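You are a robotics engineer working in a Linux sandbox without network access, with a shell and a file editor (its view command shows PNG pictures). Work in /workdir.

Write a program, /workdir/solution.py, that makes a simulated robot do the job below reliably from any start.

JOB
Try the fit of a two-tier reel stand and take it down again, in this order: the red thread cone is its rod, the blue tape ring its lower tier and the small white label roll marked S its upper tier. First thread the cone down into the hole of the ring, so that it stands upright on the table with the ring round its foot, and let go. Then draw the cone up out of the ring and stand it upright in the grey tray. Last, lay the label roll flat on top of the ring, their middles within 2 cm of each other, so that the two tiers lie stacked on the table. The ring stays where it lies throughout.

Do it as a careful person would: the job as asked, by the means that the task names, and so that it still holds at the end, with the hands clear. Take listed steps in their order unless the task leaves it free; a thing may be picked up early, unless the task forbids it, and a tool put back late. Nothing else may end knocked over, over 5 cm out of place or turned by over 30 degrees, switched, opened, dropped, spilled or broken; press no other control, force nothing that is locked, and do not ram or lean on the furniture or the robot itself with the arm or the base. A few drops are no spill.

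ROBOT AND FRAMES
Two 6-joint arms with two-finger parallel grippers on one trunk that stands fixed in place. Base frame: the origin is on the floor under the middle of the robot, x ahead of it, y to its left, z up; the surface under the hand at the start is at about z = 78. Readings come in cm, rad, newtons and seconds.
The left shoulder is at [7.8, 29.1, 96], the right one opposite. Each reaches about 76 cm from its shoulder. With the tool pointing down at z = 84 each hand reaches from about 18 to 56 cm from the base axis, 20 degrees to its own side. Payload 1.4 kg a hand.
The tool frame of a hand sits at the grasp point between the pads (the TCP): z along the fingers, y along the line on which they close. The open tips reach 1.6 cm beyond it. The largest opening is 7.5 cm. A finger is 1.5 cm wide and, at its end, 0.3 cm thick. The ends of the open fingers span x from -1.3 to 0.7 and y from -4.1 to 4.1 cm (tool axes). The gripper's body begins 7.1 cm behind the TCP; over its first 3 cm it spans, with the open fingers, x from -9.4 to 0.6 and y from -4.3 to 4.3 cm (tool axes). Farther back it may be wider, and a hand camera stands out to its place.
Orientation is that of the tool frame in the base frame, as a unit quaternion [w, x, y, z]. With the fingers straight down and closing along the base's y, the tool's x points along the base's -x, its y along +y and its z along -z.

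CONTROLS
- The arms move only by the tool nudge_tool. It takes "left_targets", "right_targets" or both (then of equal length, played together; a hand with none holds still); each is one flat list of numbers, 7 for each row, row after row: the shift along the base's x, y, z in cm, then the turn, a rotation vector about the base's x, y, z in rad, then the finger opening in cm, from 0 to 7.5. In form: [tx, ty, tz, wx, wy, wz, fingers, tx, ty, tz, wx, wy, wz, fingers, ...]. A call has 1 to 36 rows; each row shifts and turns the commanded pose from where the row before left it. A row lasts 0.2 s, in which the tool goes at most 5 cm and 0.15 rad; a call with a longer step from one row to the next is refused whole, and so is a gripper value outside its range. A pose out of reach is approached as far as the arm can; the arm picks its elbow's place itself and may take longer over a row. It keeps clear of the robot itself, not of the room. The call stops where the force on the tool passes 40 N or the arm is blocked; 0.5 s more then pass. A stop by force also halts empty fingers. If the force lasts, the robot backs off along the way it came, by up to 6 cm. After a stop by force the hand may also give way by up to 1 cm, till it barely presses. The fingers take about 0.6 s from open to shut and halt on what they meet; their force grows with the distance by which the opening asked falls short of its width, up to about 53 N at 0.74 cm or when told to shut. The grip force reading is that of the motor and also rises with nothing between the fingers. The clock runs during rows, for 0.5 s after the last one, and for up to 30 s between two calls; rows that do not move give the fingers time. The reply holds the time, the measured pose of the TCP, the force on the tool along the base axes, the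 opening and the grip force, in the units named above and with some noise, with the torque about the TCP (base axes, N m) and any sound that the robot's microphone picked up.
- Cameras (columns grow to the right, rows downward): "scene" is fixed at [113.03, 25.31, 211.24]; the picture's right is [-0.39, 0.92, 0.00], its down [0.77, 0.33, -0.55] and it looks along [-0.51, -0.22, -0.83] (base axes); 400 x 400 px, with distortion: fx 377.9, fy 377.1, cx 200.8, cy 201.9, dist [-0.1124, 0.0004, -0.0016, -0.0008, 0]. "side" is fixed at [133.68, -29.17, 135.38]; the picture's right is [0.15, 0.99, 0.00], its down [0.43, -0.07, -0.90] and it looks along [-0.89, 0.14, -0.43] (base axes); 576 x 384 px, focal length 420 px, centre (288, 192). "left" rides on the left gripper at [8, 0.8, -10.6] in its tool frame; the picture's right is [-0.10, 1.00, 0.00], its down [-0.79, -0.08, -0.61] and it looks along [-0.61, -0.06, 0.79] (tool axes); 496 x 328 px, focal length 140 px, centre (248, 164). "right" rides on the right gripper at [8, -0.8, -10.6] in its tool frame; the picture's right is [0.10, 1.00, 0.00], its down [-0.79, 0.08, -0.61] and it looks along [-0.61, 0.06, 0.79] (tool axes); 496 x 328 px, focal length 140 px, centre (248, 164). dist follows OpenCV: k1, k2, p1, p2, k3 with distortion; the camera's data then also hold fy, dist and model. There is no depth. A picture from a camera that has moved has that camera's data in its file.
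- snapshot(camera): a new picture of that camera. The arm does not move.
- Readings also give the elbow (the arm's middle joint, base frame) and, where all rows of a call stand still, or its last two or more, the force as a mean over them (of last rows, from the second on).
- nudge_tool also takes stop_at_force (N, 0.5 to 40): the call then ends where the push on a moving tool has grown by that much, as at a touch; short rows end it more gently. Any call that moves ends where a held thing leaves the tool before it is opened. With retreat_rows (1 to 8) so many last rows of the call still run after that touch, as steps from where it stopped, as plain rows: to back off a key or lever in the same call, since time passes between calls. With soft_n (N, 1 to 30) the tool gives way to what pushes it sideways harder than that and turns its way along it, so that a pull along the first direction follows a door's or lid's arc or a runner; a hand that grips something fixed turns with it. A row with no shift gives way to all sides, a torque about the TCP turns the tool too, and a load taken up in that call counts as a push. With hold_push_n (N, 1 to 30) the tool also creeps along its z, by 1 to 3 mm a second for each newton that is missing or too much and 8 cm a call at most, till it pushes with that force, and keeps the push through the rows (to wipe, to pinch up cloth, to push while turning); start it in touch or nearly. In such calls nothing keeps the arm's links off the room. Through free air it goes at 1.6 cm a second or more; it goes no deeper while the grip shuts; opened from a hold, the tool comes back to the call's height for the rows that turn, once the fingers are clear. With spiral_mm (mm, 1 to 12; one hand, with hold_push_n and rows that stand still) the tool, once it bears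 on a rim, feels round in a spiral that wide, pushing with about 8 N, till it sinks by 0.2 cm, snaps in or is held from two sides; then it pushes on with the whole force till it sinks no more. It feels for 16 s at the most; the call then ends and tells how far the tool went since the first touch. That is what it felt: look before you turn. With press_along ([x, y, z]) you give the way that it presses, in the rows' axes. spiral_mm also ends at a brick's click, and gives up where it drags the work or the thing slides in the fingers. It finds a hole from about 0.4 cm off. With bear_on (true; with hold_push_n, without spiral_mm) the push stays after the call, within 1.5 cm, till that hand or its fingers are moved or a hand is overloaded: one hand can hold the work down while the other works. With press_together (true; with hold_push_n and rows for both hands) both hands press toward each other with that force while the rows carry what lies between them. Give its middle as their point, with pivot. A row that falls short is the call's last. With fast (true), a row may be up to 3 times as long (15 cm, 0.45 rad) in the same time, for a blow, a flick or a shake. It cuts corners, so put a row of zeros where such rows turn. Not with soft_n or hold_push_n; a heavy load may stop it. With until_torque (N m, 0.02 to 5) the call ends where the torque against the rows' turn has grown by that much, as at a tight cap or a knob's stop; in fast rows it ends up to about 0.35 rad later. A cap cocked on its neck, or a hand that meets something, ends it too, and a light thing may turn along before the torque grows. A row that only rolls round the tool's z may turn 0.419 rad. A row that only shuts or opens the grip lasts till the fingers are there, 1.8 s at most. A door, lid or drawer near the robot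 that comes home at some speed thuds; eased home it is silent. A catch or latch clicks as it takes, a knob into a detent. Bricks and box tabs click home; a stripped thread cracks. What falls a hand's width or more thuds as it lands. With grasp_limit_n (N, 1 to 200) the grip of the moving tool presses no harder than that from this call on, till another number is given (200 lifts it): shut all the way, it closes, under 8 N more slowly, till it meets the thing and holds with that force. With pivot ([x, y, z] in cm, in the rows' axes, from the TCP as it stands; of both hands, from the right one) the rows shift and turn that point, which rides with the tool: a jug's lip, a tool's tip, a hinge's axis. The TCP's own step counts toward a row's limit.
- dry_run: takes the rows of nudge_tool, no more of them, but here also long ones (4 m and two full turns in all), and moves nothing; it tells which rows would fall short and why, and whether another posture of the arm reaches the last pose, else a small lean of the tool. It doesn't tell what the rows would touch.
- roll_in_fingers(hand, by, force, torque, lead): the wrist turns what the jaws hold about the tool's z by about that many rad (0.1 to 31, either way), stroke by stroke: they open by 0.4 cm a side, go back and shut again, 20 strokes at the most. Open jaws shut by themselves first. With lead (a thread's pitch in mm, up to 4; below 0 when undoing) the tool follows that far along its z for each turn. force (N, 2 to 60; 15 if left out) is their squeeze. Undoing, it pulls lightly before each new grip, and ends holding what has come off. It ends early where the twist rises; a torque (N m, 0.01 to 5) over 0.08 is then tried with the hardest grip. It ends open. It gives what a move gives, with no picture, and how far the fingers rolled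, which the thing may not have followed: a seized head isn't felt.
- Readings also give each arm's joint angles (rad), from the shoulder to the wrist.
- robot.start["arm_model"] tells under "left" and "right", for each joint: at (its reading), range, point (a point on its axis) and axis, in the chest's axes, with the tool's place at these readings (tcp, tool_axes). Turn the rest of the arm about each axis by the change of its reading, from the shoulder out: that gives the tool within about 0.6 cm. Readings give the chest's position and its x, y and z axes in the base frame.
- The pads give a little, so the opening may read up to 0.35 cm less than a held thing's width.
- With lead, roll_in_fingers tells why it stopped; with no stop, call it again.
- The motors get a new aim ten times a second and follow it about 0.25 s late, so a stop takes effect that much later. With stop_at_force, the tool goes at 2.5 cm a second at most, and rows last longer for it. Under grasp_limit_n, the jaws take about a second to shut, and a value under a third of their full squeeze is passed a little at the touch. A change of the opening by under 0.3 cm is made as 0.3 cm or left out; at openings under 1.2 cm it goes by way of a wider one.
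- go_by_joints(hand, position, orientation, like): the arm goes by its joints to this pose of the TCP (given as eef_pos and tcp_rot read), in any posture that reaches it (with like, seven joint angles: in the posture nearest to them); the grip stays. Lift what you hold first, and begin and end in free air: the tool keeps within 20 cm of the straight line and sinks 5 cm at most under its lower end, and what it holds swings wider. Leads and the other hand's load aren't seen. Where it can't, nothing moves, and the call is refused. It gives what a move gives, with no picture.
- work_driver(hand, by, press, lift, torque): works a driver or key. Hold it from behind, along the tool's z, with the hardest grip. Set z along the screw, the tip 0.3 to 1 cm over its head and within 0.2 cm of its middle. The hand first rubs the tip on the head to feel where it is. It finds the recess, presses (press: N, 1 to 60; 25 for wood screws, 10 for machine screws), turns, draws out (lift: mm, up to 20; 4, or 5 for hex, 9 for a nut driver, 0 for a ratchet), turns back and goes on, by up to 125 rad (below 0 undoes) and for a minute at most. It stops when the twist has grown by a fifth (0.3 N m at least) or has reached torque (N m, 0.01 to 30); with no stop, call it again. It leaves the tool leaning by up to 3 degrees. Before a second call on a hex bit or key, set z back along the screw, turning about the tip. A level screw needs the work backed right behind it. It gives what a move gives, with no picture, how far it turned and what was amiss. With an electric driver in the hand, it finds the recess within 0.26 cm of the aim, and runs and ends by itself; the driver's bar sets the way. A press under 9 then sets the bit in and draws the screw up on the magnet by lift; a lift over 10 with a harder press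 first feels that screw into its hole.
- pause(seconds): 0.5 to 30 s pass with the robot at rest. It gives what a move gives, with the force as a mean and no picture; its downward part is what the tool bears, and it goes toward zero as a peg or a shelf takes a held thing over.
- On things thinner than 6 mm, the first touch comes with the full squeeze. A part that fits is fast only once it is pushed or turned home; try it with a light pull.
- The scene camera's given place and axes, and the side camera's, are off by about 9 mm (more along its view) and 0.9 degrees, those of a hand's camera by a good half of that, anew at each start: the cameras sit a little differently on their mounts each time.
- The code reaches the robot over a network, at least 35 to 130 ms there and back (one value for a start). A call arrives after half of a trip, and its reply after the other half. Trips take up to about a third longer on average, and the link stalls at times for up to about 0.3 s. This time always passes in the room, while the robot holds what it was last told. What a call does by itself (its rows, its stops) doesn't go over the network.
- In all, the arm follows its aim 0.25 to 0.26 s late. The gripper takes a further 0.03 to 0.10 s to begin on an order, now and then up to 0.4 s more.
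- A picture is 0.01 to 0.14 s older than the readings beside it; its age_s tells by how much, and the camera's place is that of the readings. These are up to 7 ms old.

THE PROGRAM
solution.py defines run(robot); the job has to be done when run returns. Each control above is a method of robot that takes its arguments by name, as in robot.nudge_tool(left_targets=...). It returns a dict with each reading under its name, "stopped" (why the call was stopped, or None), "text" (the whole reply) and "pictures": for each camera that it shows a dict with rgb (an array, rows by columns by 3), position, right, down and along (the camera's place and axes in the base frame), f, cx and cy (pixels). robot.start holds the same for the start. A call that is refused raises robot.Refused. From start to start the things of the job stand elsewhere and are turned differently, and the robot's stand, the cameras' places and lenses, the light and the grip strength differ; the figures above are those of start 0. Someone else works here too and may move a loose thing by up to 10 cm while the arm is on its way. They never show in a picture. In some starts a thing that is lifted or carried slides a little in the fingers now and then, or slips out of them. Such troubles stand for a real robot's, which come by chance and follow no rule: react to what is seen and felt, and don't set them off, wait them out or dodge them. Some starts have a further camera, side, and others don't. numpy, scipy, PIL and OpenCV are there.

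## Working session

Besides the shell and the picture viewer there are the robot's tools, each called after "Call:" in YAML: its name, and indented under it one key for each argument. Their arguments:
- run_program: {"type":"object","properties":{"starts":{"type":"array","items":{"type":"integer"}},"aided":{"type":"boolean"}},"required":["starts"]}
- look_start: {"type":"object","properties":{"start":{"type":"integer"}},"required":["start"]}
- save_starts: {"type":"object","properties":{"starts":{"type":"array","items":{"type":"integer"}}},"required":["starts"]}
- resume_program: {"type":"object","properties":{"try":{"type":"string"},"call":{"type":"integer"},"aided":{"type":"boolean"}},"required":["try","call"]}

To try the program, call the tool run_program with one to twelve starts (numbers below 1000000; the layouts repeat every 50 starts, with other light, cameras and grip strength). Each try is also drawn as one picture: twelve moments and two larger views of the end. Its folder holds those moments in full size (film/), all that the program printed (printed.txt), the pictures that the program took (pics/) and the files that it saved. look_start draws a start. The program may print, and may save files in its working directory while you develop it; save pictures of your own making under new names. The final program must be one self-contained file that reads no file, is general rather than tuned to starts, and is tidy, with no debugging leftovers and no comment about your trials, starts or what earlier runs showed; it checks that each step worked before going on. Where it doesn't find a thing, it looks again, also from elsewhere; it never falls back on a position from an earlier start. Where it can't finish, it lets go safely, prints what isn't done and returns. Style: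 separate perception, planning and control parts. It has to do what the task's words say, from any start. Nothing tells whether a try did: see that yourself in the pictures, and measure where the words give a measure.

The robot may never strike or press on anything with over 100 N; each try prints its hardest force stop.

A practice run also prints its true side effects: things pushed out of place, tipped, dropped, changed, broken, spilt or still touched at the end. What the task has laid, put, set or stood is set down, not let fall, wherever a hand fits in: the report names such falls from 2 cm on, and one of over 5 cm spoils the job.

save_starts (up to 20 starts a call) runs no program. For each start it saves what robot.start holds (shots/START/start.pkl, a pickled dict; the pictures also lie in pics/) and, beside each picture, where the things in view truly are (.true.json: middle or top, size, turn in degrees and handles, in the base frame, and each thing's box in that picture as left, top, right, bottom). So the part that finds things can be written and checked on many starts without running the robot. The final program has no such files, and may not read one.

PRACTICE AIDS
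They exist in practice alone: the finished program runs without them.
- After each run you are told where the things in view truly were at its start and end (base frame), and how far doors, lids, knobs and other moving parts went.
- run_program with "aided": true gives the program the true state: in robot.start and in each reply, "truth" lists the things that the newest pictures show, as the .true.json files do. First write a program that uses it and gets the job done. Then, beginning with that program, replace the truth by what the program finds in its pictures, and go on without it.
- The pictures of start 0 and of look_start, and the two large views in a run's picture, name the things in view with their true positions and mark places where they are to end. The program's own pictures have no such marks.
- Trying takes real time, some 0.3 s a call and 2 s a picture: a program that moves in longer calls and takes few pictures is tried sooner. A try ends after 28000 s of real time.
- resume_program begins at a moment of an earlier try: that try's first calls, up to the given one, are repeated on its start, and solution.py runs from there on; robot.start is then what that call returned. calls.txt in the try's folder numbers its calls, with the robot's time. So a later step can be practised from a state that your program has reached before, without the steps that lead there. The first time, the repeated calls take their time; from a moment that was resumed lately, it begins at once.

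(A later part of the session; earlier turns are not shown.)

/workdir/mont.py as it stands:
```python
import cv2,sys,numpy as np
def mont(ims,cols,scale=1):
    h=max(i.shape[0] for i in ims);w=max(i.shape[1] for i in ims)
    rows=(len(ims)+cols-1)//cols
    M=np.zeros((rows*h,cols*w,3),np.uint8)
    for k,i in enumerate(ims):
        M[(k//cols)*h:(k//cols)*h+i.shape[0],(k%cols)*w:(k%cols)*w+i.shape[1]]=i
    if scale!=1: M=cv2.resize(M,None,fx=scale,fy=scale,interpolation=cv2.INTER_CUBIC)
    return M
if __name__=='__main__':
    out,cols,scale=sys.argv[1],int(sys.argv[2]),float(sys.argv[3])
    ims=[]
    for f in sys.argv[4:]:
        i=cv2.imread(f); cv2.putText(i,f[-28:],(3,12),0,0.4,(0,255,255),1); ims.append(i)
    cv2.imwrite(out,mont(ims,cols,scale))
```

Call:
run_program:
  starts: [0,1,3,4]
  aided: true

```text
start 0: the program ran to its end; ended at 46 s after 51 calls; force stops 0; side effects: none; picture: runs/004_start0/film.png
truly, at the start (base frame, cm): thread cone middle [36.8, 19.2, 83.9], turned 40.0 degrees; olive table leaf top [41.5, -8.0, 78.0], turned -90.0 degrees; label tray top [51.5, 35.5, 78.4], turned 87.0 degrees; label roll middle [48.6, -39.3, 80.9], turned -61.0 degrees; masking tape middle [40.5, 2.6, 79.2], turned -90.0 degrees; sorting tray middle [51.5, 35.5, 80.0], turned 87.0 degrees; shirt back panel middle [69.0, -14.1, 78.3], its own corners [[59.4, 14.8, 78.3], [60.0, -42.5, 78.2], [63.8, -40.6, 78.4], [71.1, 2.0, 78.5]], 57% lying open
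truly, at the end (base frame, cm): thread cone middle [36.8, 19.2, 83.9], turned 40.0 degrees; olive table leaf top [41.5, -8.0, 78.0], turned -90.0 degrees; label tray top [51.5, 35.5, 78.4], turned 87.0 degrees; label roll middle [48.6, -39.3, 80.9], turned -61.0 degrees; masking tape middle [40.5, 2.6, 79.2], turned -90.0 degrees; sorting tray middle [51.5, 35.5, 80.0], turned 87.0 degrees; shirt back panel middle [69.0, -14.1, 78.3], its own corners [[59.4, 14.8, 78.3], [60.0, -42.5, 78.2], [63.8, -40.6, 78.4], [71.1, 2.0, 78.5]], 57% lying open; shirt back panel middle [77.3, -13.2, 78.2], its own corners [[58.4, 14.3, 78.2], [59.8, -41.2, 78.2], [94.6, -38.8, 78.2], [87.6, 6.3, 78.3]], 100% lying open; shirt back panel middle [77.6, -12.3, 78.0], its own corners [[57.9, 16.2, 78.0], [60.4, -42.3, 78.0], [95.4, -38.6, 78.0], [92.6, 16.3, 78.0]], 100% lying open; shirt back panel middle [77.9, -13.9, 78.1], its own corners [[59.2, 15.6, 78.1], [60.1, -44.2, 78.0], [95.4, -41.1, 78.0], [93.1, 14.2, 78.1]], 100% lying open
truly, parts that move: iron heat dial turns from 0 (shut) to 240 (open) degrees: 180 at the start, 180 to 180 on the way, 180 at the end
[-0.1  0.1 -0.4] F [1.7, 0.3, 2.0] w 7.5 0.0
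left to [34.9 19.9 94. ] err [-0.34  0.24 -0.45] [ 0.3  0.2 -0. ] F [-4.0, 3.3, -2.9] w 7.5 0.1
left to [34.9 19.9 94. ] err [ 0.2  -0.08  0.15] [ 0.2 -0.5  0.3] F [0.0, 1.0, -1.0] w 7.5 0.0
left to [35.8  6.3 96. ] err [ 0.23 -0.04  0.24] [-0.7 -0.2  0.6] F [-2.1, 1.8, 0.4] w 7.5 0.0
left to [35.8  6.3 96. ] err [0.16 0.02 0.1 ] [-0.2 -0.3  0.2] F [-2.4, 1.1, -0.4] w 7.5 0.0
left to [38.9  3.8 94. ] err [-0.46  0.29 -0.16] [ 0.6  0.5 -0.4] F [-2.5, 2.8, -0.5] w 7.5 0.0
left to [38.9  3.8 94. ] err [-0.03 -0.04 -0.08] [ 0.2  0.2 -0.3] F [-2.1, 2.2, -0.7] w 7.5 0.1
left to [45.5 34.8 97. ] err [ 0.26 -0.46  0.08] [ 0.1 -0.7 -0.3] F [-1.7, -0.1, -1.5] w 7.5 0.1
left to [45.5 34.8 97. ] err [-0.03 -0.02 -0.05] [-0.1  0.2  0.3] F [-2.3, 0.0, -1.0] w 7.5 0.1
left to [41.6 34.3 97. ] err [-0.02  0.07  0.17] [-0.  -0.4  0.3] F [-1.6, -1.2, -0.3] w 7.5 0.1
left to [41.6 34.3 97. ] err [-0.02 -0.02  0.03] [0. 0. 0.] F [-2.2, -0.4, -1.3] w 7.5 0.0
grip 4 4.0 0.1 [-3.3, -0.8, -1.9]
grip 1.5 1.5 0.0 [0.2, -0.6, -0.8]
left to [ 30.  42. 103.] err [ 0.08  0.11 -0.49] [-0.3  0.9  0.1] F [0.2, -0.6, -1.9] w 1.5 0.0
left to [ 30.  42. 103.] err [-0.08 -0.05  0.16] [ 0.2 -0.1 -0.1] F [-0.5, -0.3, -2.3] w 1.5 0.1
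right to [ 38.8 -37.2 100. ] err [-0.01 -0.26  0.16] [ 0.2 -0.2 -0.2] F [-3.7, 0.4, -2.9] w 7.5 0.0
right to [ 38.8 -37.2 100. ] err [0.23 0.01 0.16] [-0.1 -0.4  0.3] F [-2.4, 0.0, -0.5] w 7.5 0.0
right to [ 44.7 -38.4  92. ] err [-0.23  0.16 -0.24] [0.1 0.4 0.2] F [-3.2, 0.1, -0.8] w 7.5 0.0
right to [ 44.7 -38.4  92. ] err [ 0.13  0.02 -0.01] [-0.1 -0.1  0.2] F [-3.5, 0.7, -1.1] w 7.5 0.1
right to [ 46.6 -38.9  88. ] err [ 0.25 -0.03 -0.29] [ 0.2  0.6 -0. ] F [4.4, -1.3, -0.9] w 7.5 0.0
right to [ 46.6 -38.9  88. ] err [-0.03  0.06  0.05] [-0.1 -0.3  0.1] F [4.6, -1.0, -0.2] w 7.5 0.0
right to [ 46.6 -38.9  88. ] err [-0.04 -0.03 -0.13] [ 0.2  0.3 -0.2] F [4.2, -1.5, -0.2] w 7.5 0.1
right to [ 46.6 -38.9  88. ] err [-0.05 -0.05 -0.14] [ 0.1  0.3 -0.2] F [2.8, -0.9, -0.9] w 7.5 0.0
right to [33.2 -4.3 96. ] err [-0.03 -0.22  0.62] [ 0.8 -1.4  0.2] F [-2.3, -3.2, -2.2] w 7.5 0.1
right to [33.2 -4.3 96. ] err [ 0.07 -0.05 -0.08] [-0.1 -0.1  0.2] F [-1.7, -2.7, -1.1] w 7.5 0.0
right to [38.3  0.5 93. ] err [0.14 0.3  0.5 ] [-0.1  0.1  0.2] F [2.5, 1.5, 2.1] w 7.5 0.1
right to [38.3  0.5 93. ] err [-0.06 -0.01 -0.18] [-0.2  0.3  0.1] F [0.7, 1.1, 2.2] w 7.5 0.0
grip 4 4.0 0.1 [0.0, 1.0, 0.6]
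grip 0 0.0 40.3 [0.4, -0.2, 0.9]

start 1: the program ran to its end; ended at 54 s after 52 calls; force stops 0; side effects: none; picture: runs/004_start1/film.png
truly, at the start (base frame, cm): thread cone middle [42.7, 18.3, 83.9], turned 44.0 degrees; olive table leaf top [51.5, -3.0, 78.0], turned -90.0 degrees; label tray top [60.9, 36.9, 78.4], turned 18.0 degrees; label roll middle [52.2, -19.4, 80.9], turned -22.0 degrees; masking tape middle [57.9, -1.6, 79.2], turned -90.0 degrees
truly, at the end (base frame, cm): thread cone middle [42.7, 18.3, 83.9], turned 44.0 degrees; olive table leaf top [51.5, -3.0, 78.0], turned -90.0 degrees; label tray top [60.9, 36.9, 78.4], turned 18.0 degrees; label roll middle [52.2, -19.4, 80.9], turned -22.0 degrees; masking tape middle [57.9, -1.6, 79.2], turned -90.0 degrees; shirt back panel middle [79.0, -9.1, 78.3], its own corners [[69.4, 19.8, 78.3], [70.0, -37.5, 78.2], [73.8, -35.6, 78.4], [81.1, 7.0, 78.5]], 57% lying open; shirt back panel middle [87.3, -8.2, 78.2], its own corners [[68.4, 19.3, 78.2], [69.8, -36.2, 78.2], [104.6, -33.8, 78.2], [97.6, 11.3, 78.3]], 100% lying open; shirt back panel middle [87.6, -7.3, 78.0], its own corners [[67.9, 21.2, 78.0], [70.4, -37.3, 78.0], [105.4, -33.6, 78.0], [102.6, 21.3, 78.0]], 100% lying open; shirt back panel middle [87.9, -8.9, 78.1], its own corners [[69.2, 20.6, 78.1], [70.1, -39.2, 78.0], [105.4, -36.1, 78.0], [103.1, 19.2, 78.1]], 100% lying open; sorting tray middle [60.9, 36.9, 80.0], turned 18.0 degrees
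 F [0.1, 0.0, -0.4] w 7.49 0.2
left to [40.8 18.9 94. ] err [-0.37  0.09 -0.03] [-0.1  0.2 -0.3] F [-4.0, 0.5, 0.1] w 7.49 0.1
left to [40.8 18.9 94. ] err [-0.07  0.   -0.12] [0.1 0.1 0.1] F [-2.8, 1.4, -0.6] w 7.49 0.0
left to [52.8  1.5 96. ] err [0.77 0.34 0.8 ] [-0.9 -1.1  0.6] F [-4.6, 3.0, -1.1] w 7.49 0.1
left to [52.8  1.5 96. ] err [ 0.1  -0.28  0.42] [-0.2 -0.1 -0.2] F [0.3, 0.8, 1.0] w 7.49 0.0
left to [56.2 -0.6 94. ] err [-0.41  0.06 -0.44] [-0.1  0.2 -0.2] F [-1.2, 1.2, 0.5] w 7.49 0.1
left to [56.2 -0.6 94. ] err [-0.06  0.03 -0.12] [ 0.   0.4 -0.1] F [-9.7, 5.7, -0.9] w 7.49 0.0
left to [54.9 36.2 97. ] err [ 0.18 -0.46 -1.13] [0.4 1.3 0. ] F [2.2, -0.1, -1.5] w 7.49 0.1
left to [54.9 36.2 97. ] err [-0.01 -0.1   0.2 ] [-0.1 -0.2  0. ] F [2.0, -0.9, -1.0] w 7.49 0.1
left to [51.  35.7 97. ] err [-0.08 -0.04  0.81] [ 0.2 -0.9 -0. ] F [-4.3, -1.1, -1.7] w 7.49 0.0
left to [51.  35.7 97. ] err [0.05 0.08 0.18] [-0.   0.   0.1] F [-1.3, -1.3, 0.0] w 7.49 0.0
grip 4 3.99 0.0 [-4.8, -0.8, -2.1]
grip 1.5 1.49 0.1 [0.1, -0.2, 0.6]
left to [ 30.  42. 103.] err [0.46 0.44 0.09] [ 0.1  0.  -0.3] F [2.2, 0.3, 1.5] w 1.49 0.0
left to [ 30.  42. 103.] err [-0.14  0.07 -0.08] [ 0.   0.2 -0.3] F [1.7, 0.7, 1.3] w 1.49 0.2
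right to [ 42.5 -21.6 100. ] err [ 0.36 -0.35 -0.05] [ 0.2 -0.7 -0.5] F [-3.3, -1.4, -2.0] w 7.49 0.1
right to [ 42.5 -21.6 100. ] err [ 0.1  -0.08  0.03] [-0.   0.2  0.3] F [-3.9, -0.2, -2.6] w 7.49 0.1
right to [ 48.3 -20.3  92. ] err [-0.25 -0.13  0.35] [-0.1  0.5  0.3] F [0.0, -0.5, 0.4] w 7.49 0.0
right to [ 48.3 -20.3  92. ] err [0.23 0.07 0.27] [ 0.2 -0.6  0.2] F [-0.1, -0.4, 0.6] w 7.49 0.1
right to [ 50.3 -19.8  88. ] err [-0.05  0.26 -1.04] [-0.3  0.9  0.2] F [3.3, 0.4, 1.3] w 7.49 0.0
right to [ 50.3 -19.8  88. ] err [ 0.04  0.1  -0.05] [ 0.1 -0.1  0.1] F [0.8, -0.8, -2.2] w 7.49 0.0
right to [ 50.3 -19.8  88. ] err [-0.2   0.04  0.07] [ 0.1  0.4 -0.1] F [6.9, 2.1, -0.9] w 7.49 0.1
right to [ 50.3 -19.8  88. ] err [0.06 0.07 0.2 ] [ 0.1 -0.3  0.1] F [2.9, 0.4, 0.5] w 7.49 0.1
right to [49.1 -6.4 96. ] err [-0.04 -0.4   0.61] [ 0.2 -1.2 -0.5] F [-8.4, -5.7, -2.6] w 7.49 0.1
right to [49.1 -6.4 96. ] err [ 0.1  -0.02  0.02] [-0.2 -0.1 -0.1] F [-4.9, -3.3, -2.3] w 7.49 0.0
right to [55.3 -3.  93. ] err [-0.06  0.05  0.48] [0.  0.2 0.2] F [-0.7, -0.4, 1.2] w 7.49 0.0
right to [55.3 -3.  93. ] err [-0.02  0.13 -0.19] [ 0.1 -0.2  0.2] F [-2.1, -1.8, 1.0] w 7.49 0.0
grip 4 3.99 0.0 [-1.4, -1.3, 1.5]
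grip 0 0.0 43.7 [-0.4, -1.2, 1.3]

start 3: the program ran to its end; ended at 53 s after 52 calls; force stops 0; side effects: none; picture: runs/004_start3/film.png
truly, at the start (base frame, cm): thread cone middle [39.0, 13.6, 83.9], turned 15.0 degrees; olive table leaf top [46.5, -8.0, 78.0], turned -90.0 degrees; label tray top [48.8, 31.8, 78.4], turned 152.0 degrees; label roll middle [50.1, -21.3, 80.9], turned -22.0 degrees; masking tape middle [45.6, -2.6, 79.2], turned -90.0 degrees; sorting tray middle [48.8, 31.8, 80.0], turned 152.0 degrees
truly, at the end (base frame, cm): thread cone middle [39.0, 13.6, 83.9], turned 15.0 degrees; olive table leaf top [46.5, -8.0, 78.0], turned -90.0 degrees; label tray top [48.8, 31.8, 78.4], turned 152.0 degrees; label roll middle [50.1, -21.3, 80.9], turned -22.0 degrees; masking tape middle [45.6, -2.6, 79.2], turned -90.0 degrees; sorting tray middle [48.8, 31.8, 80.0], turned 152.0 degrees; shirt back panel middle [74.0, -14.1, 78.3], its own corners [[64.4, 14.8, 78.3], [65.0, -42.5, 78.2], [68.8, -40.6, 78.4], [76.1, 2.0, 78.5]], 57% lying open; shirt back panel middle [82.3, -13.2, 78.2], its own corners [[63.4, 14.3, 78.2], [64.8, -41.2, 78.2], [99.6, -38.8, 78.2], [92.6, 6.3, 78.3]], 100% lying open; shirt back panel middle [82.6, -12.3, 78.0], its own corners [[62.9, 16.2, 78.0], [65.4, -42.3, 78.0], [100.4, -38.6, 78.0], [97.6, 16.3, 78.0]], 100% lying open; shirt back panel middle [82.9, -13.9, 78.1], its own corners [[64.2, 15.6, 78.1], [65.1, -44.2, 78.0], [100.4, -41.1, 78.0], [98.1, 14.2, 78.1]], 100% lying open
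, -1.7, 1.6] w 7.49 0.0
left to [37.2 14.5 94. ] err [-0.45  0.24 -0.32] [0.1 0.3 0.1] F [-2.9, 1.2, -1.3] w 7.49 0.1
left to [37.2 14.5 94. ] err [ 0.16 -0.12  0.25] [-0.3 -0.3  0. ] F [-1.9, 1.5, -0.3] w 7.49 0.1
left to [41.   1.2 96. ] err [0.3  0.25 0.22] [-0.4 -0.6  0.4] F [-2.9, 3.7, -0.9] w 7.49 0.2
left to [41.   1.2 96. ] err [ 0.01 -0.04  0.06] [ 0.1 -0.1 -0.1] F [-2.8, 2.5, -0.9] w 7.49 0.0
left to [44.1 -1.3 94. ] err [-0.2   0.13 -0.11] [ 0.4  0.4 -0. ] F [-3.5, 2.6, -0.6] w 7.49 0.0
left to [44.1 -1.3 94. ] err [ 0.07 -0.14  0.07] [ 0.  -0.  -0.1] F [1.6, -1.0, 0.9] w 7.49 0.2
left to [42.8 31.5 97. ] err [-0.08 -0.36 -0.4 ] [ 0.1  0.1 -0.4] F [-2.6, -0.5, -2.3] w 7.49 0.2
left to [42.8 31.5 97. ] err [-0.1   0.09 -0.26] [0.1 0.3 0.1] F [-0.5, -1.1, -0.6] w 7.49 0.0
left to [38.8 31.4 97. ] err [-0.02  0.07  0.33] [-0.  -0.6 -0. ] F [-2.4, -0.3, -1.6] w 7.49 0.1
left to [38.8 31.4 97. ] err [ 0.03 -0.01  0.07] [-0.  -0.  -0.2] F [-3.3, 0.6, -1.3] w 7.49 0.1
grip 4 4.02 0.0 [-1.2, 0.5, -0.7]
grip 1.5 1.48 0.0 [-1.6, 0.1, -0.4]
left to [ 30.  42. 103.] err [ 0.17 -0.04 -0.05] [ 0.1 -0.1  0.2] F [-1.1, -0.8, -1.2] w 1.48 0.0
left to [ 30.  42. 103.] err [-0.04  0.03 -0.1 ] [ 0.   0.4 -0. ] F [-0.5, 0.2, -2.9] w 1.48 0.1
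right to [ 40.3 -23.2 100. ] err [-0.16 -0.38  0.05] [-0.   0.2 -0.4] F [-5.0, -1.4, -2.9] w 7.49 0.0
right to [ 40.3 -23.2 100. ] err [0.2  0.08 0.04] [-0.1  0.1  0.4] F [-3.3, -2.0, -2.7] w 7.49 0.1
right to [ 46.2 -22.1  92. ] err [-0.15 -0.09  0.  ] [-0.1  0.2  0.3] F [-5.3, -0.7, -2.0] w 7.49 0.0
right to [ 46.2 -22.1  92. ] err [0.11 0.02 0.14] [-0.  -0.1  0.3] F [-4.2, -0.8, -1.7] w 7.49 0.0
right to [ 48.1 -21.7  88. ] err [ 0.25  0.14 -0.74] [-0.1  0.3  0. ] F [5.6, 0.5, 0.7] w 7.49 0.2
right to [ 48.1 -21.7  88. ] err [0.06 0.1  0.08] [0.1 0.1 0. ] F [3.6, 0.3, -1.0] w 7.49 0.0
right to [ 48.1 -21.7  88. ] err [-0.07 -0.01  0.09] [ 0.   0.1 -0.1] F [4.2, 0.9, -0.7] w 7.49 0.2
right to [ 48.1 -21.7  88. ] err [-0.06 -0.02  0.09] [ 0.   0.1 -0.1] F [3.1, 1.7, 0.1] w 7.49 0.0
right to [37.4 -8.3 96. ] err [-0.04  0.06  0.37] [ 0.6 -0.8  0.1] F [-1.4, -0.5, -1.6] w 7.49 0.0
right to [37.4 -8.3 96. ] err [-0.09  0.04  0.2 ] [ 0.2 -0.3  0. ] F [-2.6, -2.4, -1.3] w 7.49 0.1
right to [43.1 -4.3 93. ] err [0.22 0.09 0.38] [ 0.1 -0.2 -0.1] F [-0.3, 0.3, 2.6] w 7.49 0.0
right to [43.1 -4.3 93. ] err [ 0.03 -0.07 -0.13] [-0.  0. -0.] F [-0.9, -0.2, 1.3] w 7.49 0.1
grip 4 4.02 0.1 [0.5, -0.5, 1.0]
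grip 0 0.0 46.3 [-0.9, -0.3, 1.5]

start 4: the program ran to its end; ended at 48 s after 51 calls; force stops 0; side effects: none; picture: runs/004_start4/film.png
truly, at the start (base frame, cm): thread cone middle [53.4, 11.2, 83.9], turned 168.0 degrees; olive table leaf top [51.5, -8.0, 78.0], turned -90.0 degrees; label tray top [59.1, 30.8, 78.4], turned -24.0 degrees; label roll middle [58.9, -28.3, 80.9], turned -136.0 degrees; masking tape middle [54.5, -4.0, 79.2], turned -90.0 degrees; sorting tray middle [59.1, 30.8, 80.0], turned -24.0 degrees
truly, at the end (base frame, cm): thread cone middle [48.6, 13.0, 83.9], turned 167.0 degrees; olive table leaf top [51.5, -8.0, 78.0], turned -90.0 degrees; label tray top [59.1, 30.8, 78.4], turned -24.0 degrees; label roll middle [58.9, -28.3, 80.9], turned -136.0 degrees; masking tape middle [54.5, -4.0, 79.2], turned -90.0 degrees; shirt back panel middle [79.0, -14.1, 78.3], its own corners [[69.4, 14.8, 78.3], [70.0, -42.5, 78.2], [73.8, -40.6, 78.4], [81.1, 2.0, 78.5]], 57% lying open; shirt back panel middle [87.3, -13.2, 78.2], its own corners [[68.4, 14.3, 78.2], [69.8, -41.2, 78.2], [104.6, -38.8, 78.2], [97.6, 6.3, 78.3]], 100% lying open; shirt back panel middle [87.6, -12.3, 78.0], its own corners [[67.9, 16.2, 78.0], [70.4, -42.3, 78.0], [105.4, -38.6, 78.0], [102.6, 16.3, 78.0]], 100% lying open; sorting tray middle [59.1, 30.8, 80.0], turned -24.0 degrees; shirt back panel middle [87.9, -13.9, 78.1], its own corners [[69.2, 15.6, 78.1], [70.1, -44.2, 78.0], [105.4, -41.1, 78.0], [103.1, 14.2, 78.1]], 100% lying open
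 -0.3] F [5.1, -1.6, 1.5] w 7.51 0.0
left to [47.8 13.4 95. ] err [-0.01 -0.04 -0.26] [ 0.2  0.2 -0.2] F [2.8, -0.1, -0.8] w 7.51 0.1
left to [51.5 11.9 94. ] err [ 0.05 -0.06  0.81] [-0.3 -0.9 -0. ] F [2.3, -1.0, 1.1] w 7.51 0.0
left to [51.5 11.9 94. ] err [0.04 0.02 0.16] [-0.1 -0.2 -0. ] F [-1.9, 0.2, 1.2] w 7.51 0.0
left to [49.6 -0.6 96. ] err [-0.08  0.17 -0.04] [-0.4 -0.2  0.4] F [-3.6, 3.1, -0.7] w 7.51 0.1
left to [49.6 -0.6 96. ] err [ 0.01  0.18 -0.14] [0.1 0.  0.2] F [-4.7, 2.7, -0.5] w 7.51 0.1
left to [52.9 -2.9 94. ] err [ 0.02 -0.07  0.19] [-0.  -0.1 -0. ] F [-7.2, 4.9, -0.9] w 7.51 0.1
left to [52.9 -2.9 94. ] err [ 0.03 -0.11  0.07] [ 0.   0.4 -0.1] F [-4.4, 1.5, 0.8] w 7.51 0.0
left to [53.1 30.7 97. ] err [ 0.09  0.21 -1.1 ] [0.3 1.2 0.2] F [1.6, -0.2, -1.5] w 7.51 0.1
left to [53.1 30.7 97. ] err [-0.09  0.04  0.12] [ 0.  -0.1 -0.1] F [2.6, 0.7, -0.4] w 7.51 0.0
left to [49.1 30.6 97. ] err [-0.16 -0.13  0.49] [ 0.1 -0.7 -0.3] F [-5.2, -0.1, -1.5] w 7.51 0.1
left to [49.1 30.6 97. ] err [-0.04 -0.05 -0.08] [-0.2  0.1 -0.2] F [-4.7, -0.8, -2.8] w 7.51 0.0
grip 4 4.01 0.1 [-3.0, 0.6, -0.6]
grip 1.5 1.5 0.1 [-1.8, 0.9, -0.9]
left to [ 30.  42. 103.] err [ 0.37  0.22 -0.2 ] [-0.1  0.1  0.4] F [3.4, 0.7, 1.1] w 1.5 0.1
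left to [ 30.  42. 103.] err [0.03 0.01 0.14] [ 0.1  0.  -0. ] F [2.0, 1.1, 0.7] w 1.5 0.0
right to [ 48.9 -28.6 100. ] err [ 0.09 -0.35  0.54] [ 0.2 -0.7 -0.1] F [4.8, 0.3, 2.1] w 7.51 0.1
right to [ 48.9 -28.6 100. ] err [0.08 0.   0.25] [ 0.2 -0.4  0.4] F [-2.4, -0.3, -0.4] w 7.51 0.0
right to [ 54.9 -28.4  92. ] err [-0.54  0.02 -0.15] [-0.2  0.9  0.3] F [-7.0, 0.4, -0.8] w 7.51 0.1
right to [ 54.9 -28.4  92. ] err [0.2  0.03 0.03] [ 0.  -0.4 -0.1] F [-6.9, -1.0, -1.1] w 7.51 0.0
right to [ 56.9 -28.4  88. ] err [ 0.25  0.06 -0.84] [0.1 0.9 0.1] F [4.8, 0.7, -0.1] w 7.51 0.1
right to [ 56.9 -28.4  88. ] err [-0.04  0.04 -0.14] [ 0.   0.2 -0.2] F [1.8, 0.3, -0.2] w 7.51 0.0
right to [ 56.9 -28.4  88. ] err [ 0.05 -0.01  0.07] [ 0.1 -0.1 -0.2] F [2.7, -0.1, -0.2] w 7.51 0.0
right to [45.7 -8.7 96. ] err [0.06 0.   0.99] [ 0.7 -1.7  0.3] F [-4.5, -3.3, -1.7] w 7.51 0.0
right to [45.7 -8.7 96. ] err [-0.03  0.01 -0.15] [-0.2  0.4 -0.1] F [-5.1, -2.7, -2.5] w 7.51 0.0
right to [51.9 -5.4 93. ] err [-0.08  0.09  0.33] [ 0.2  0.3 -0. ] F [-2.7, -1.3, 0.8] w 7.51 0.0
right to [51.9 -5.4 93. ] err [ 0.    0.05 -0.03] [ 0.2 -0.1 -0.2] F [-0.6, 0.0, 1.7] w 7.51 0.0
grip 4 4.01 0.0 [-1.1, 0.1, 1.3]
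grip 0 0.0 41.2 [-0.8, -0.5, 0.8]
```

```bash
cd /workdir; ls runs/004_start0/pics/*.png | wc -l; python3 mont.py v/a.png 4 1 $(ls runs/004_start1/pics/*.png | grep -v 000_ | head -16)
```

```text
22
```

View /workdir/v/a.png

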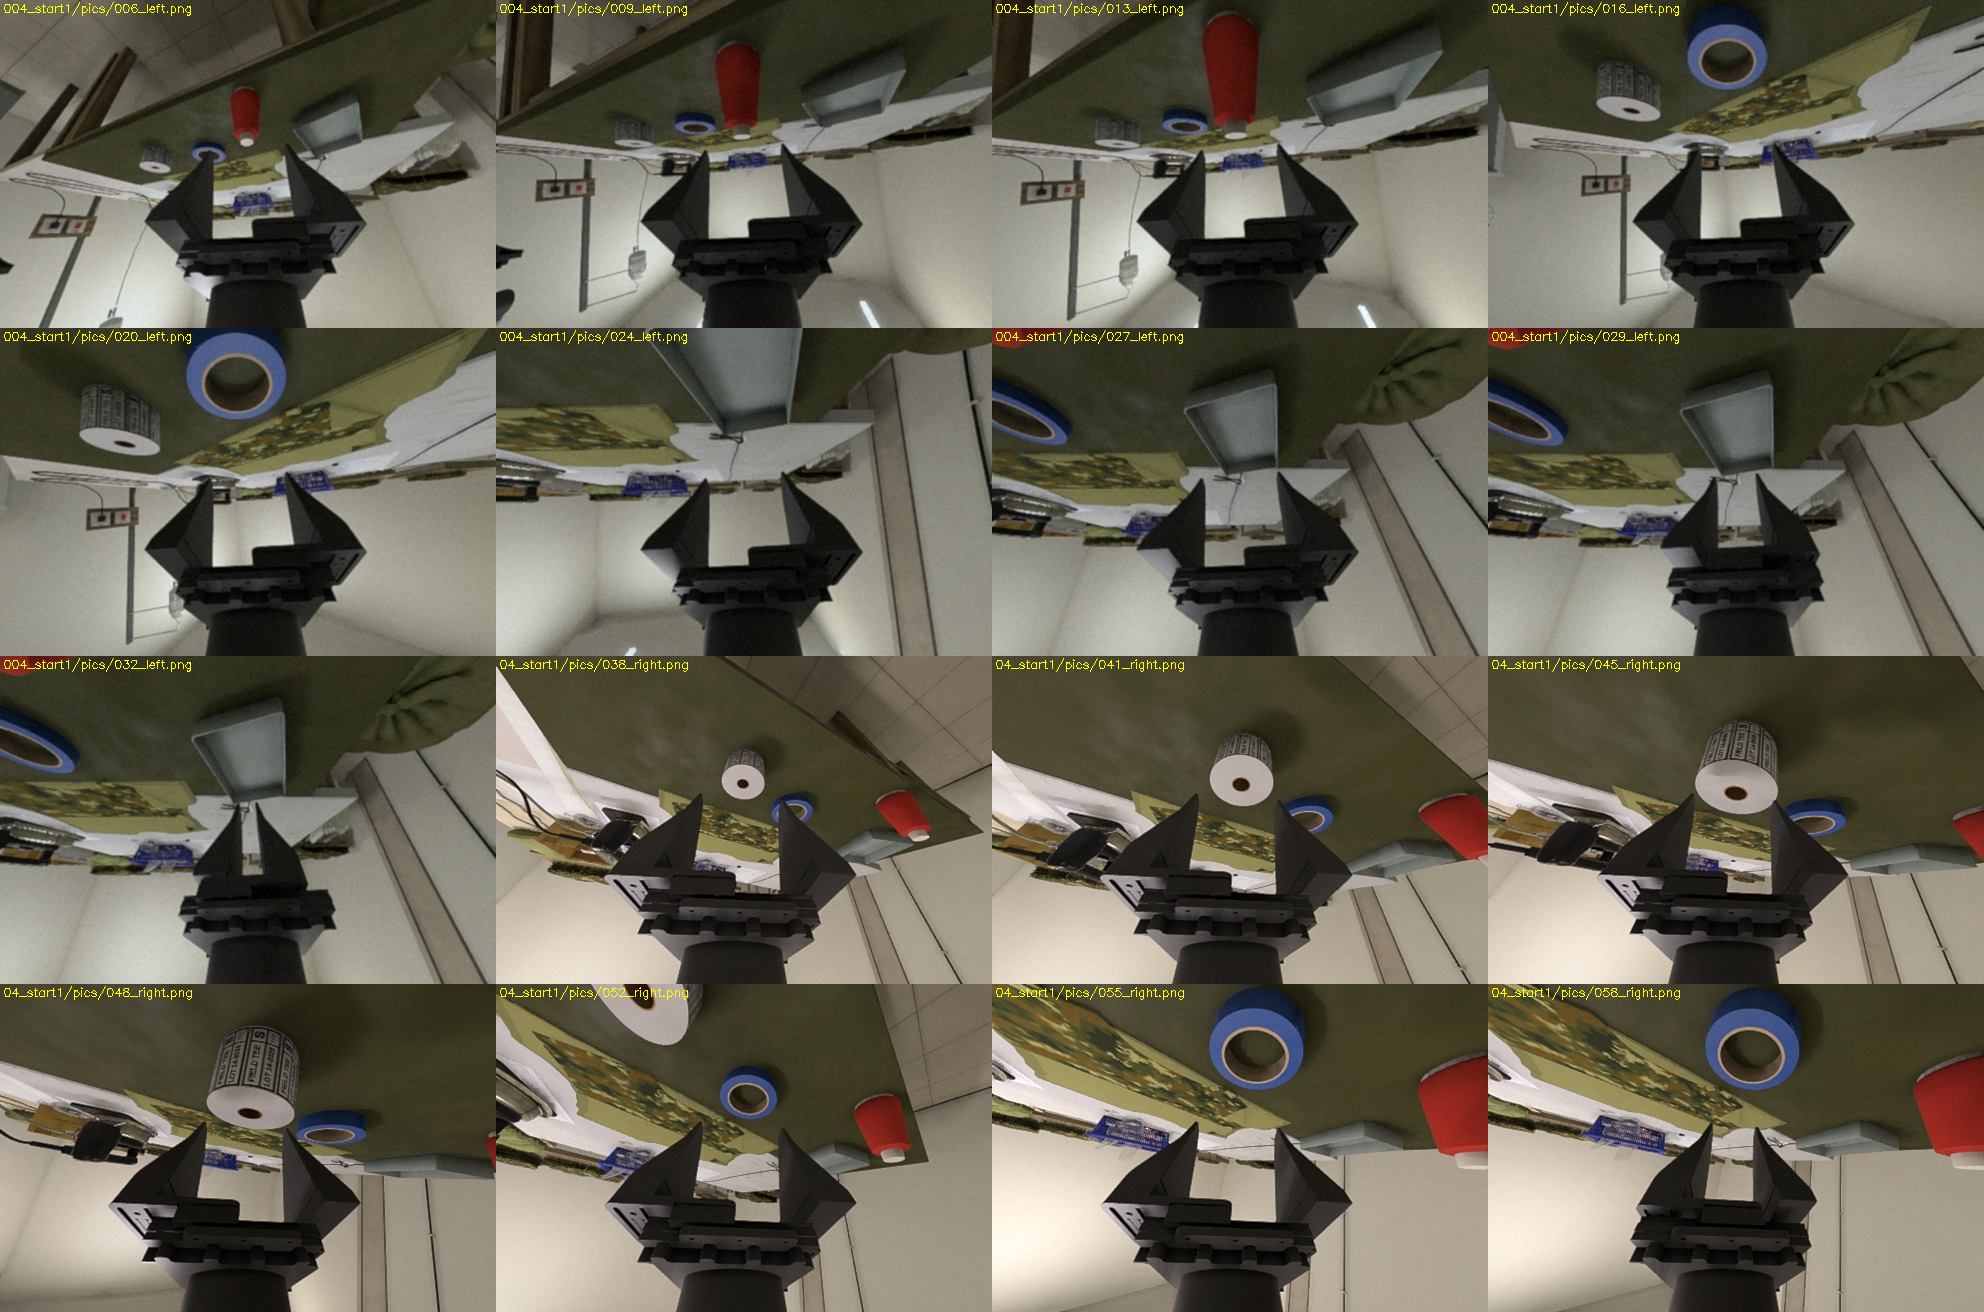

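```bash
cd /workdir; python3 - <<'E'
import cv2,glob
from mont import mont
def c(f,x,y,w,h,s):
    im=cv2.imread(f)[y:y+h,x:x+w]; return cv2.resize(im,None,fx=s,fy=s,interpolation=cv2.INTER_CUBIC)
L=sorted(glob.glob('runs/004_start0/pics/0*_left.png'));R=sorted(glob.glob('runs/004_start0/pics/0*_right.png'))
cv2.imwrite('v/a.png',mont([c(L[3],160,0,160,170,4),c(R[6],180,0,160,170,4),c(R[4],180,20,160,170,4),c(R[6],100,110,300,160,4)[:,:640],c(R[6],100,110,300,160,4)[:,560:],c(R[8],180,110,160,170,4)],3))
E
```

```text
(no output)
```

View /workdir/v/a.png

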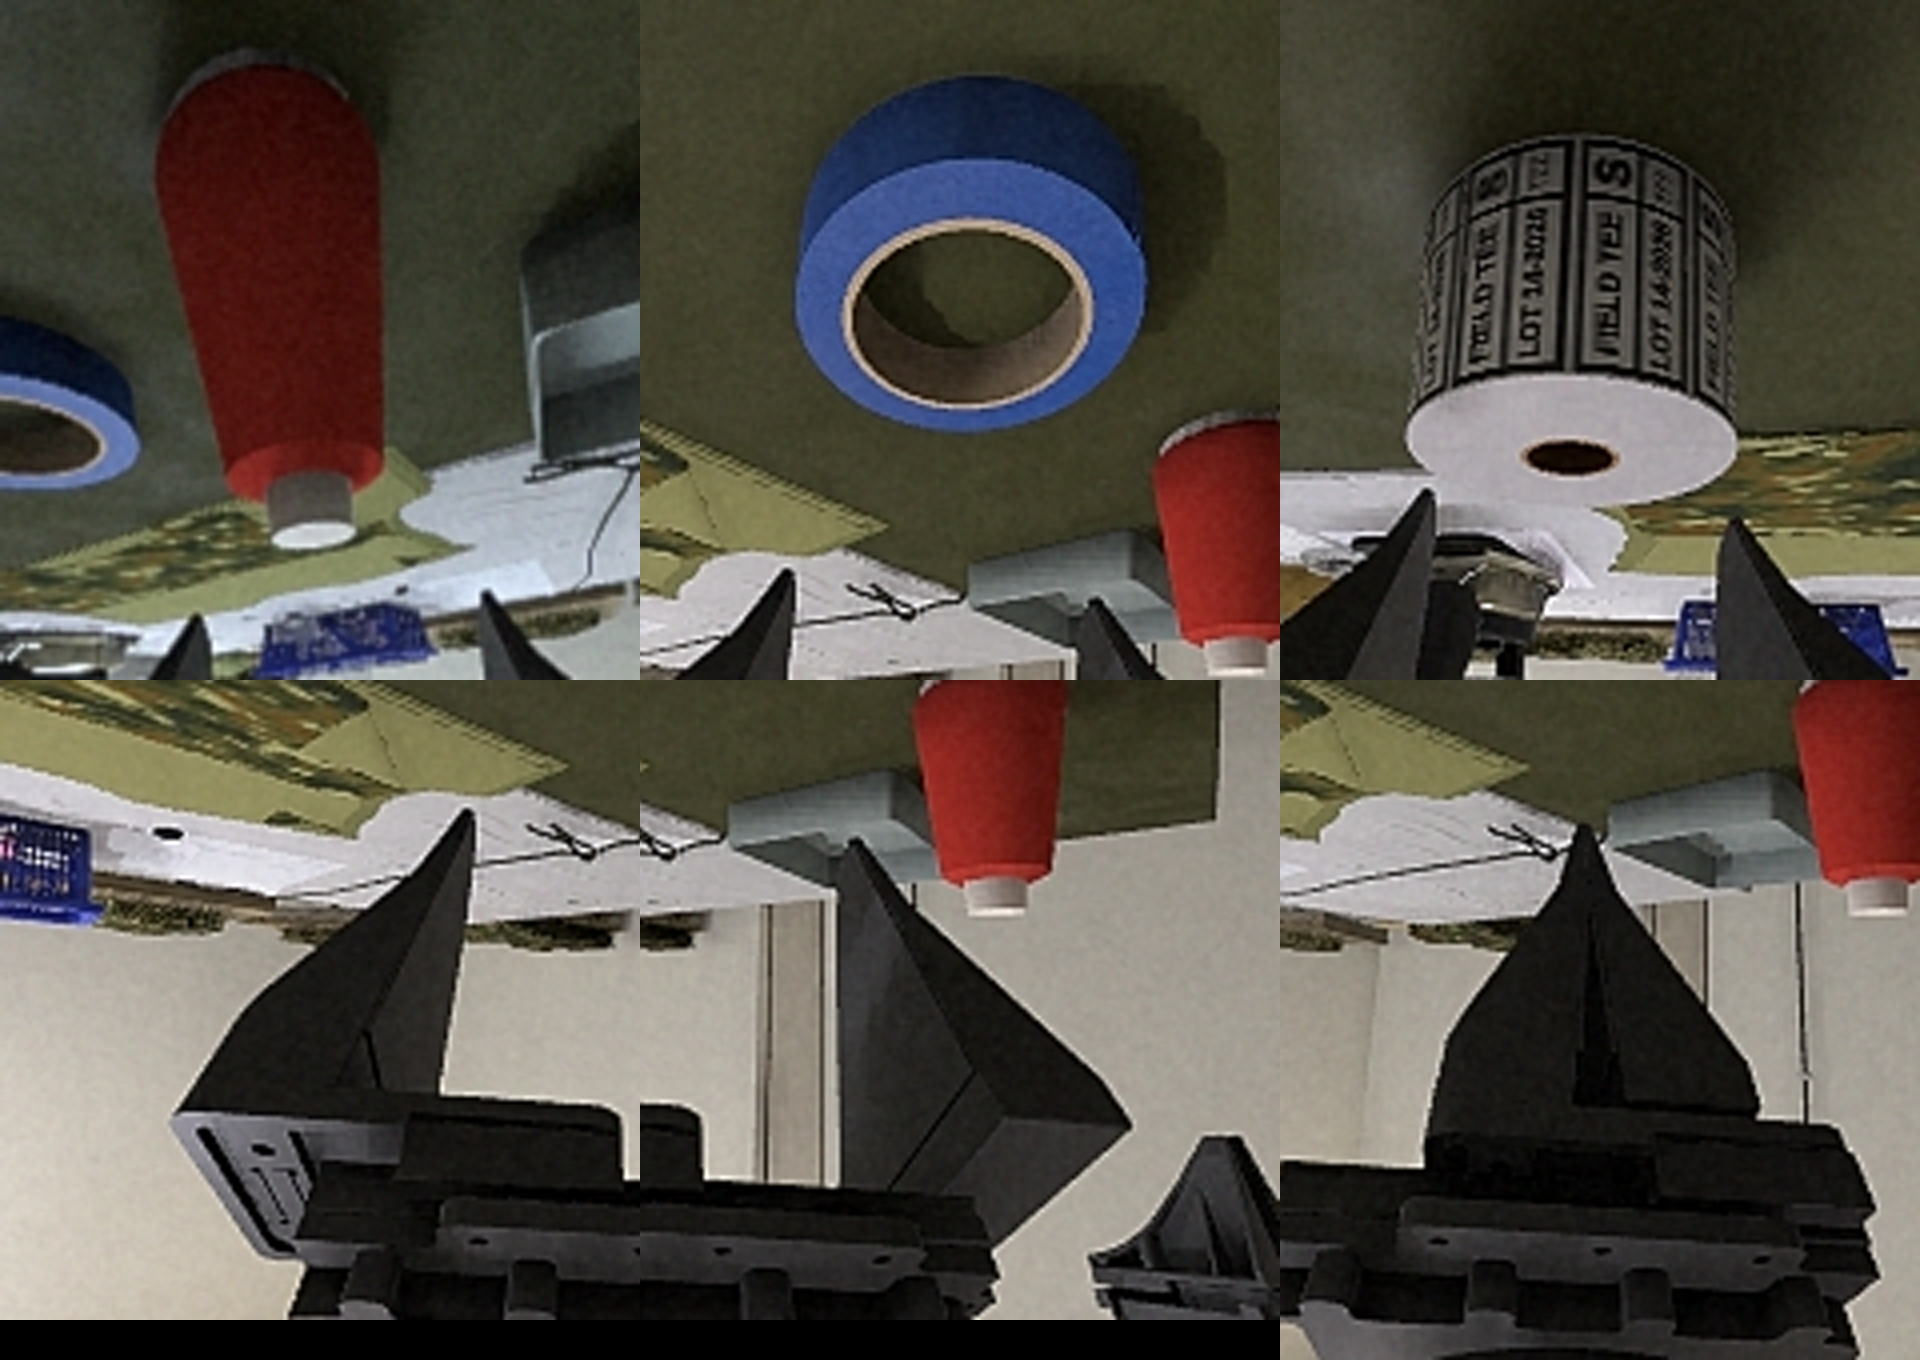

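```bash
cd /workdir; python3 - <<'E'
import pickle,numpy as np
for s in range(30):
    d=pickle.load(open(f'shots/{s}/start.pkl','rb'))
    print(s,' | '.join(f"{c} {p['rgb'].shape[:2]} f{p['f']} {p.get('model','')} {np.round(p['dist'][:2],2) if 'dist' in p else ''} {np.round(p['position']).astype(int) if c in('scene','side') else ''}" for c,p in d['pictures'].items() if c!='right'))
E
```

```text
0 scene (400, 400) f377.9 radial [-0.11  0.  ] [113  25 211] | left (328, 496) f140.5    | side (384, 576) f419.6   [134 -29 135]
1 scene (400, 400) f336.2 radial [-0.11  0.  ] [ 94  44 180] | left (328, 496) f140.5    | side (384, 576) f527.5   [174  50 128]
2 scene (400, 400) f339.0 radial [-0.11  0.  ] [ 35 -95 155] | left (328, 496) f140.5    | side (384, 576) f504.3   [ 99  86 125]
3 scene (400, 400) f341.8 radial [-0.11  0.  ] [100 -70 160] | left (328, 496) f140.5    | side (384, 576) f419.4   [135  19 136]
4 scene (400, 400) f323.7 radial [-0.11  0.  ] [ 93 -72 170] | left (328, 496) f140.5    | side (384, 576) f511.7   [112  69 136]
5 scene (400, 400) f300.3 radial [-0.11  0.  ] [120  25 166] | left (328, 496) f140.5    | side (384, 576) f417.2   [149 -13 122]
6 scene (400, 400) f377.9 radial [-0.11  0.  ] [ 71  81 157] | left (328, 496) f140.5    | side (384, 576) f527.5   [137 -41 119]
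7 scene (400, 400) f420.9 radial [-0.11  0.  ] [122  68 185] | left (328, 496) f140.5    | side (384, 576) f504.8   [ 83  85 120]
8 scene (400, 400) f478.8 radial [-0.11  0.  ] [ 94  78 192] | left (328, 496) f140.5    | side (384, 576) f527.5   [160 -74 141]
9 scene (400, 400) f297.8 radial [-0.11  0.  ] [121  10 164] | left (328, 496) f140.5    | side (384, 576) f515.2   [102  79 112]
10 scene (400, 400) f307.2 radial [-0.11  0.  ] [ 70 -85 168] | left (328, 496) f140.5    | side (384, 576) f488.8   [ 13  95 118]
11 scene (400, 400) f307.2 radial [-0.11  0.  ] [102  13 177] | left (328, 496) f140.5    | side (384, 576) f422.2   [139   3 127]
12 scene (400, 400) f299.0 radial [-0.11  0.  ] [113  27 166] | left (328, 496) f140.5    | side (384, 576) f468.2   [131 -43 138]
13 scene (400, 400) f392.0 radial [-0.11  0.  ] [ 85  59 167] | left (328, 496) f140.5    | side (384, 576) f416.3   [141  31 123]
14 scene (400, 400) f330.2 radial [-0.11  0.  ] [ 82 -81 165] | left (328, 496) f140.5    | side (384, 576) f423.7   [133   0 139]
15 scene (400, 400) f315.1 radial [-0.11  0.  ] [118 -33 167] | left (328, 496) f140.5    | side (384, 576) f464.5   [119  55 135]
16 scene (400, 400) f357.2 radial [-0.11  0.  ] [102 -53 172] | left (328, 496) f140.5    | side (384, 576) f527.5   [177  23 125]
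17 scene (400, 400) f362.4 radial [-0.11  0.  ] [ 63  76 167] | left (328, 496) f140.5    | side (384, 576) f418.6   [141  21 127]
18 scene (400, 400) f325.0 radial [-0.11  0.  ] [117 -56 151] | left (328, 496) f140.5    | side (384, 576) f521.1   [-12  89 117]
19 scene (400, 400) f372.5 radial [-0.11  0.  ] [ 88  55 175] | left (328, 496) f140.5    | side (384, 576) f527.5   [124 106 138]
20 scene (400, 400) f318.9 radial [-0.11  0.  ] [ 89  25 181] | left (328, 496) f140.5    | side (384, 576) f527.5   [140  76 134]
21 scene (400, 400) f364.0 radial [-0.11  0.  ] [105 -55 159] | left (328, 496) f140.5    | side (384, 576) f418.5   [133  14 135]
22 scene (400, 400) f291.8 radial [-0.11  0.  ] [133   8 149] | left (328, 496) f140.5    | side (384, 576) f521.1   [126 -64 131]
23 scene (400, 400) f314.3 radial [-0.11  0.  ] [ 98  34 178] | left (328, 496) f140.5    | side (384, 576) f527.5   [173  13 143]
24 scene (400, 400) f293.7 radial [-0.11  0.  ] [123  -9 162] | left (328, 496) f140.5    | side (384, 576) f527.5   [127  96 122]
25 scene (400, 400) f348.8 radial [-0.11  0.  ] [ 94  59 162] | left (328, 496) f140.5    | side (384, 576) f527.5   [142  87 127]
26 scene (400, 400) f318.9 radial [-0.11  0.  ] [ 96  41 169] | left (328, 496) f140.5    | side (384, 576) f409.7   [137  11 123]
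27 scene (400, 400) f301.7 radial [-0.11  0.  ] [122 -25 159] | left (328, 496) f140.5    | side (384, 576) f433.3   [123  38 134]
28 scene (400, 400) f298.1 radial [-0.11  0.  ] [117  26 155] | left (328, 496) f140.5    | side (384, 576) f520.1   [ 68  88 118]
29 scene (400, 400) f312.8 radial [-0.11  0.  ] [112  46 164] | left (328, 496) f140.5    | side (384, 576) f490.6   [  8  98 118]
```

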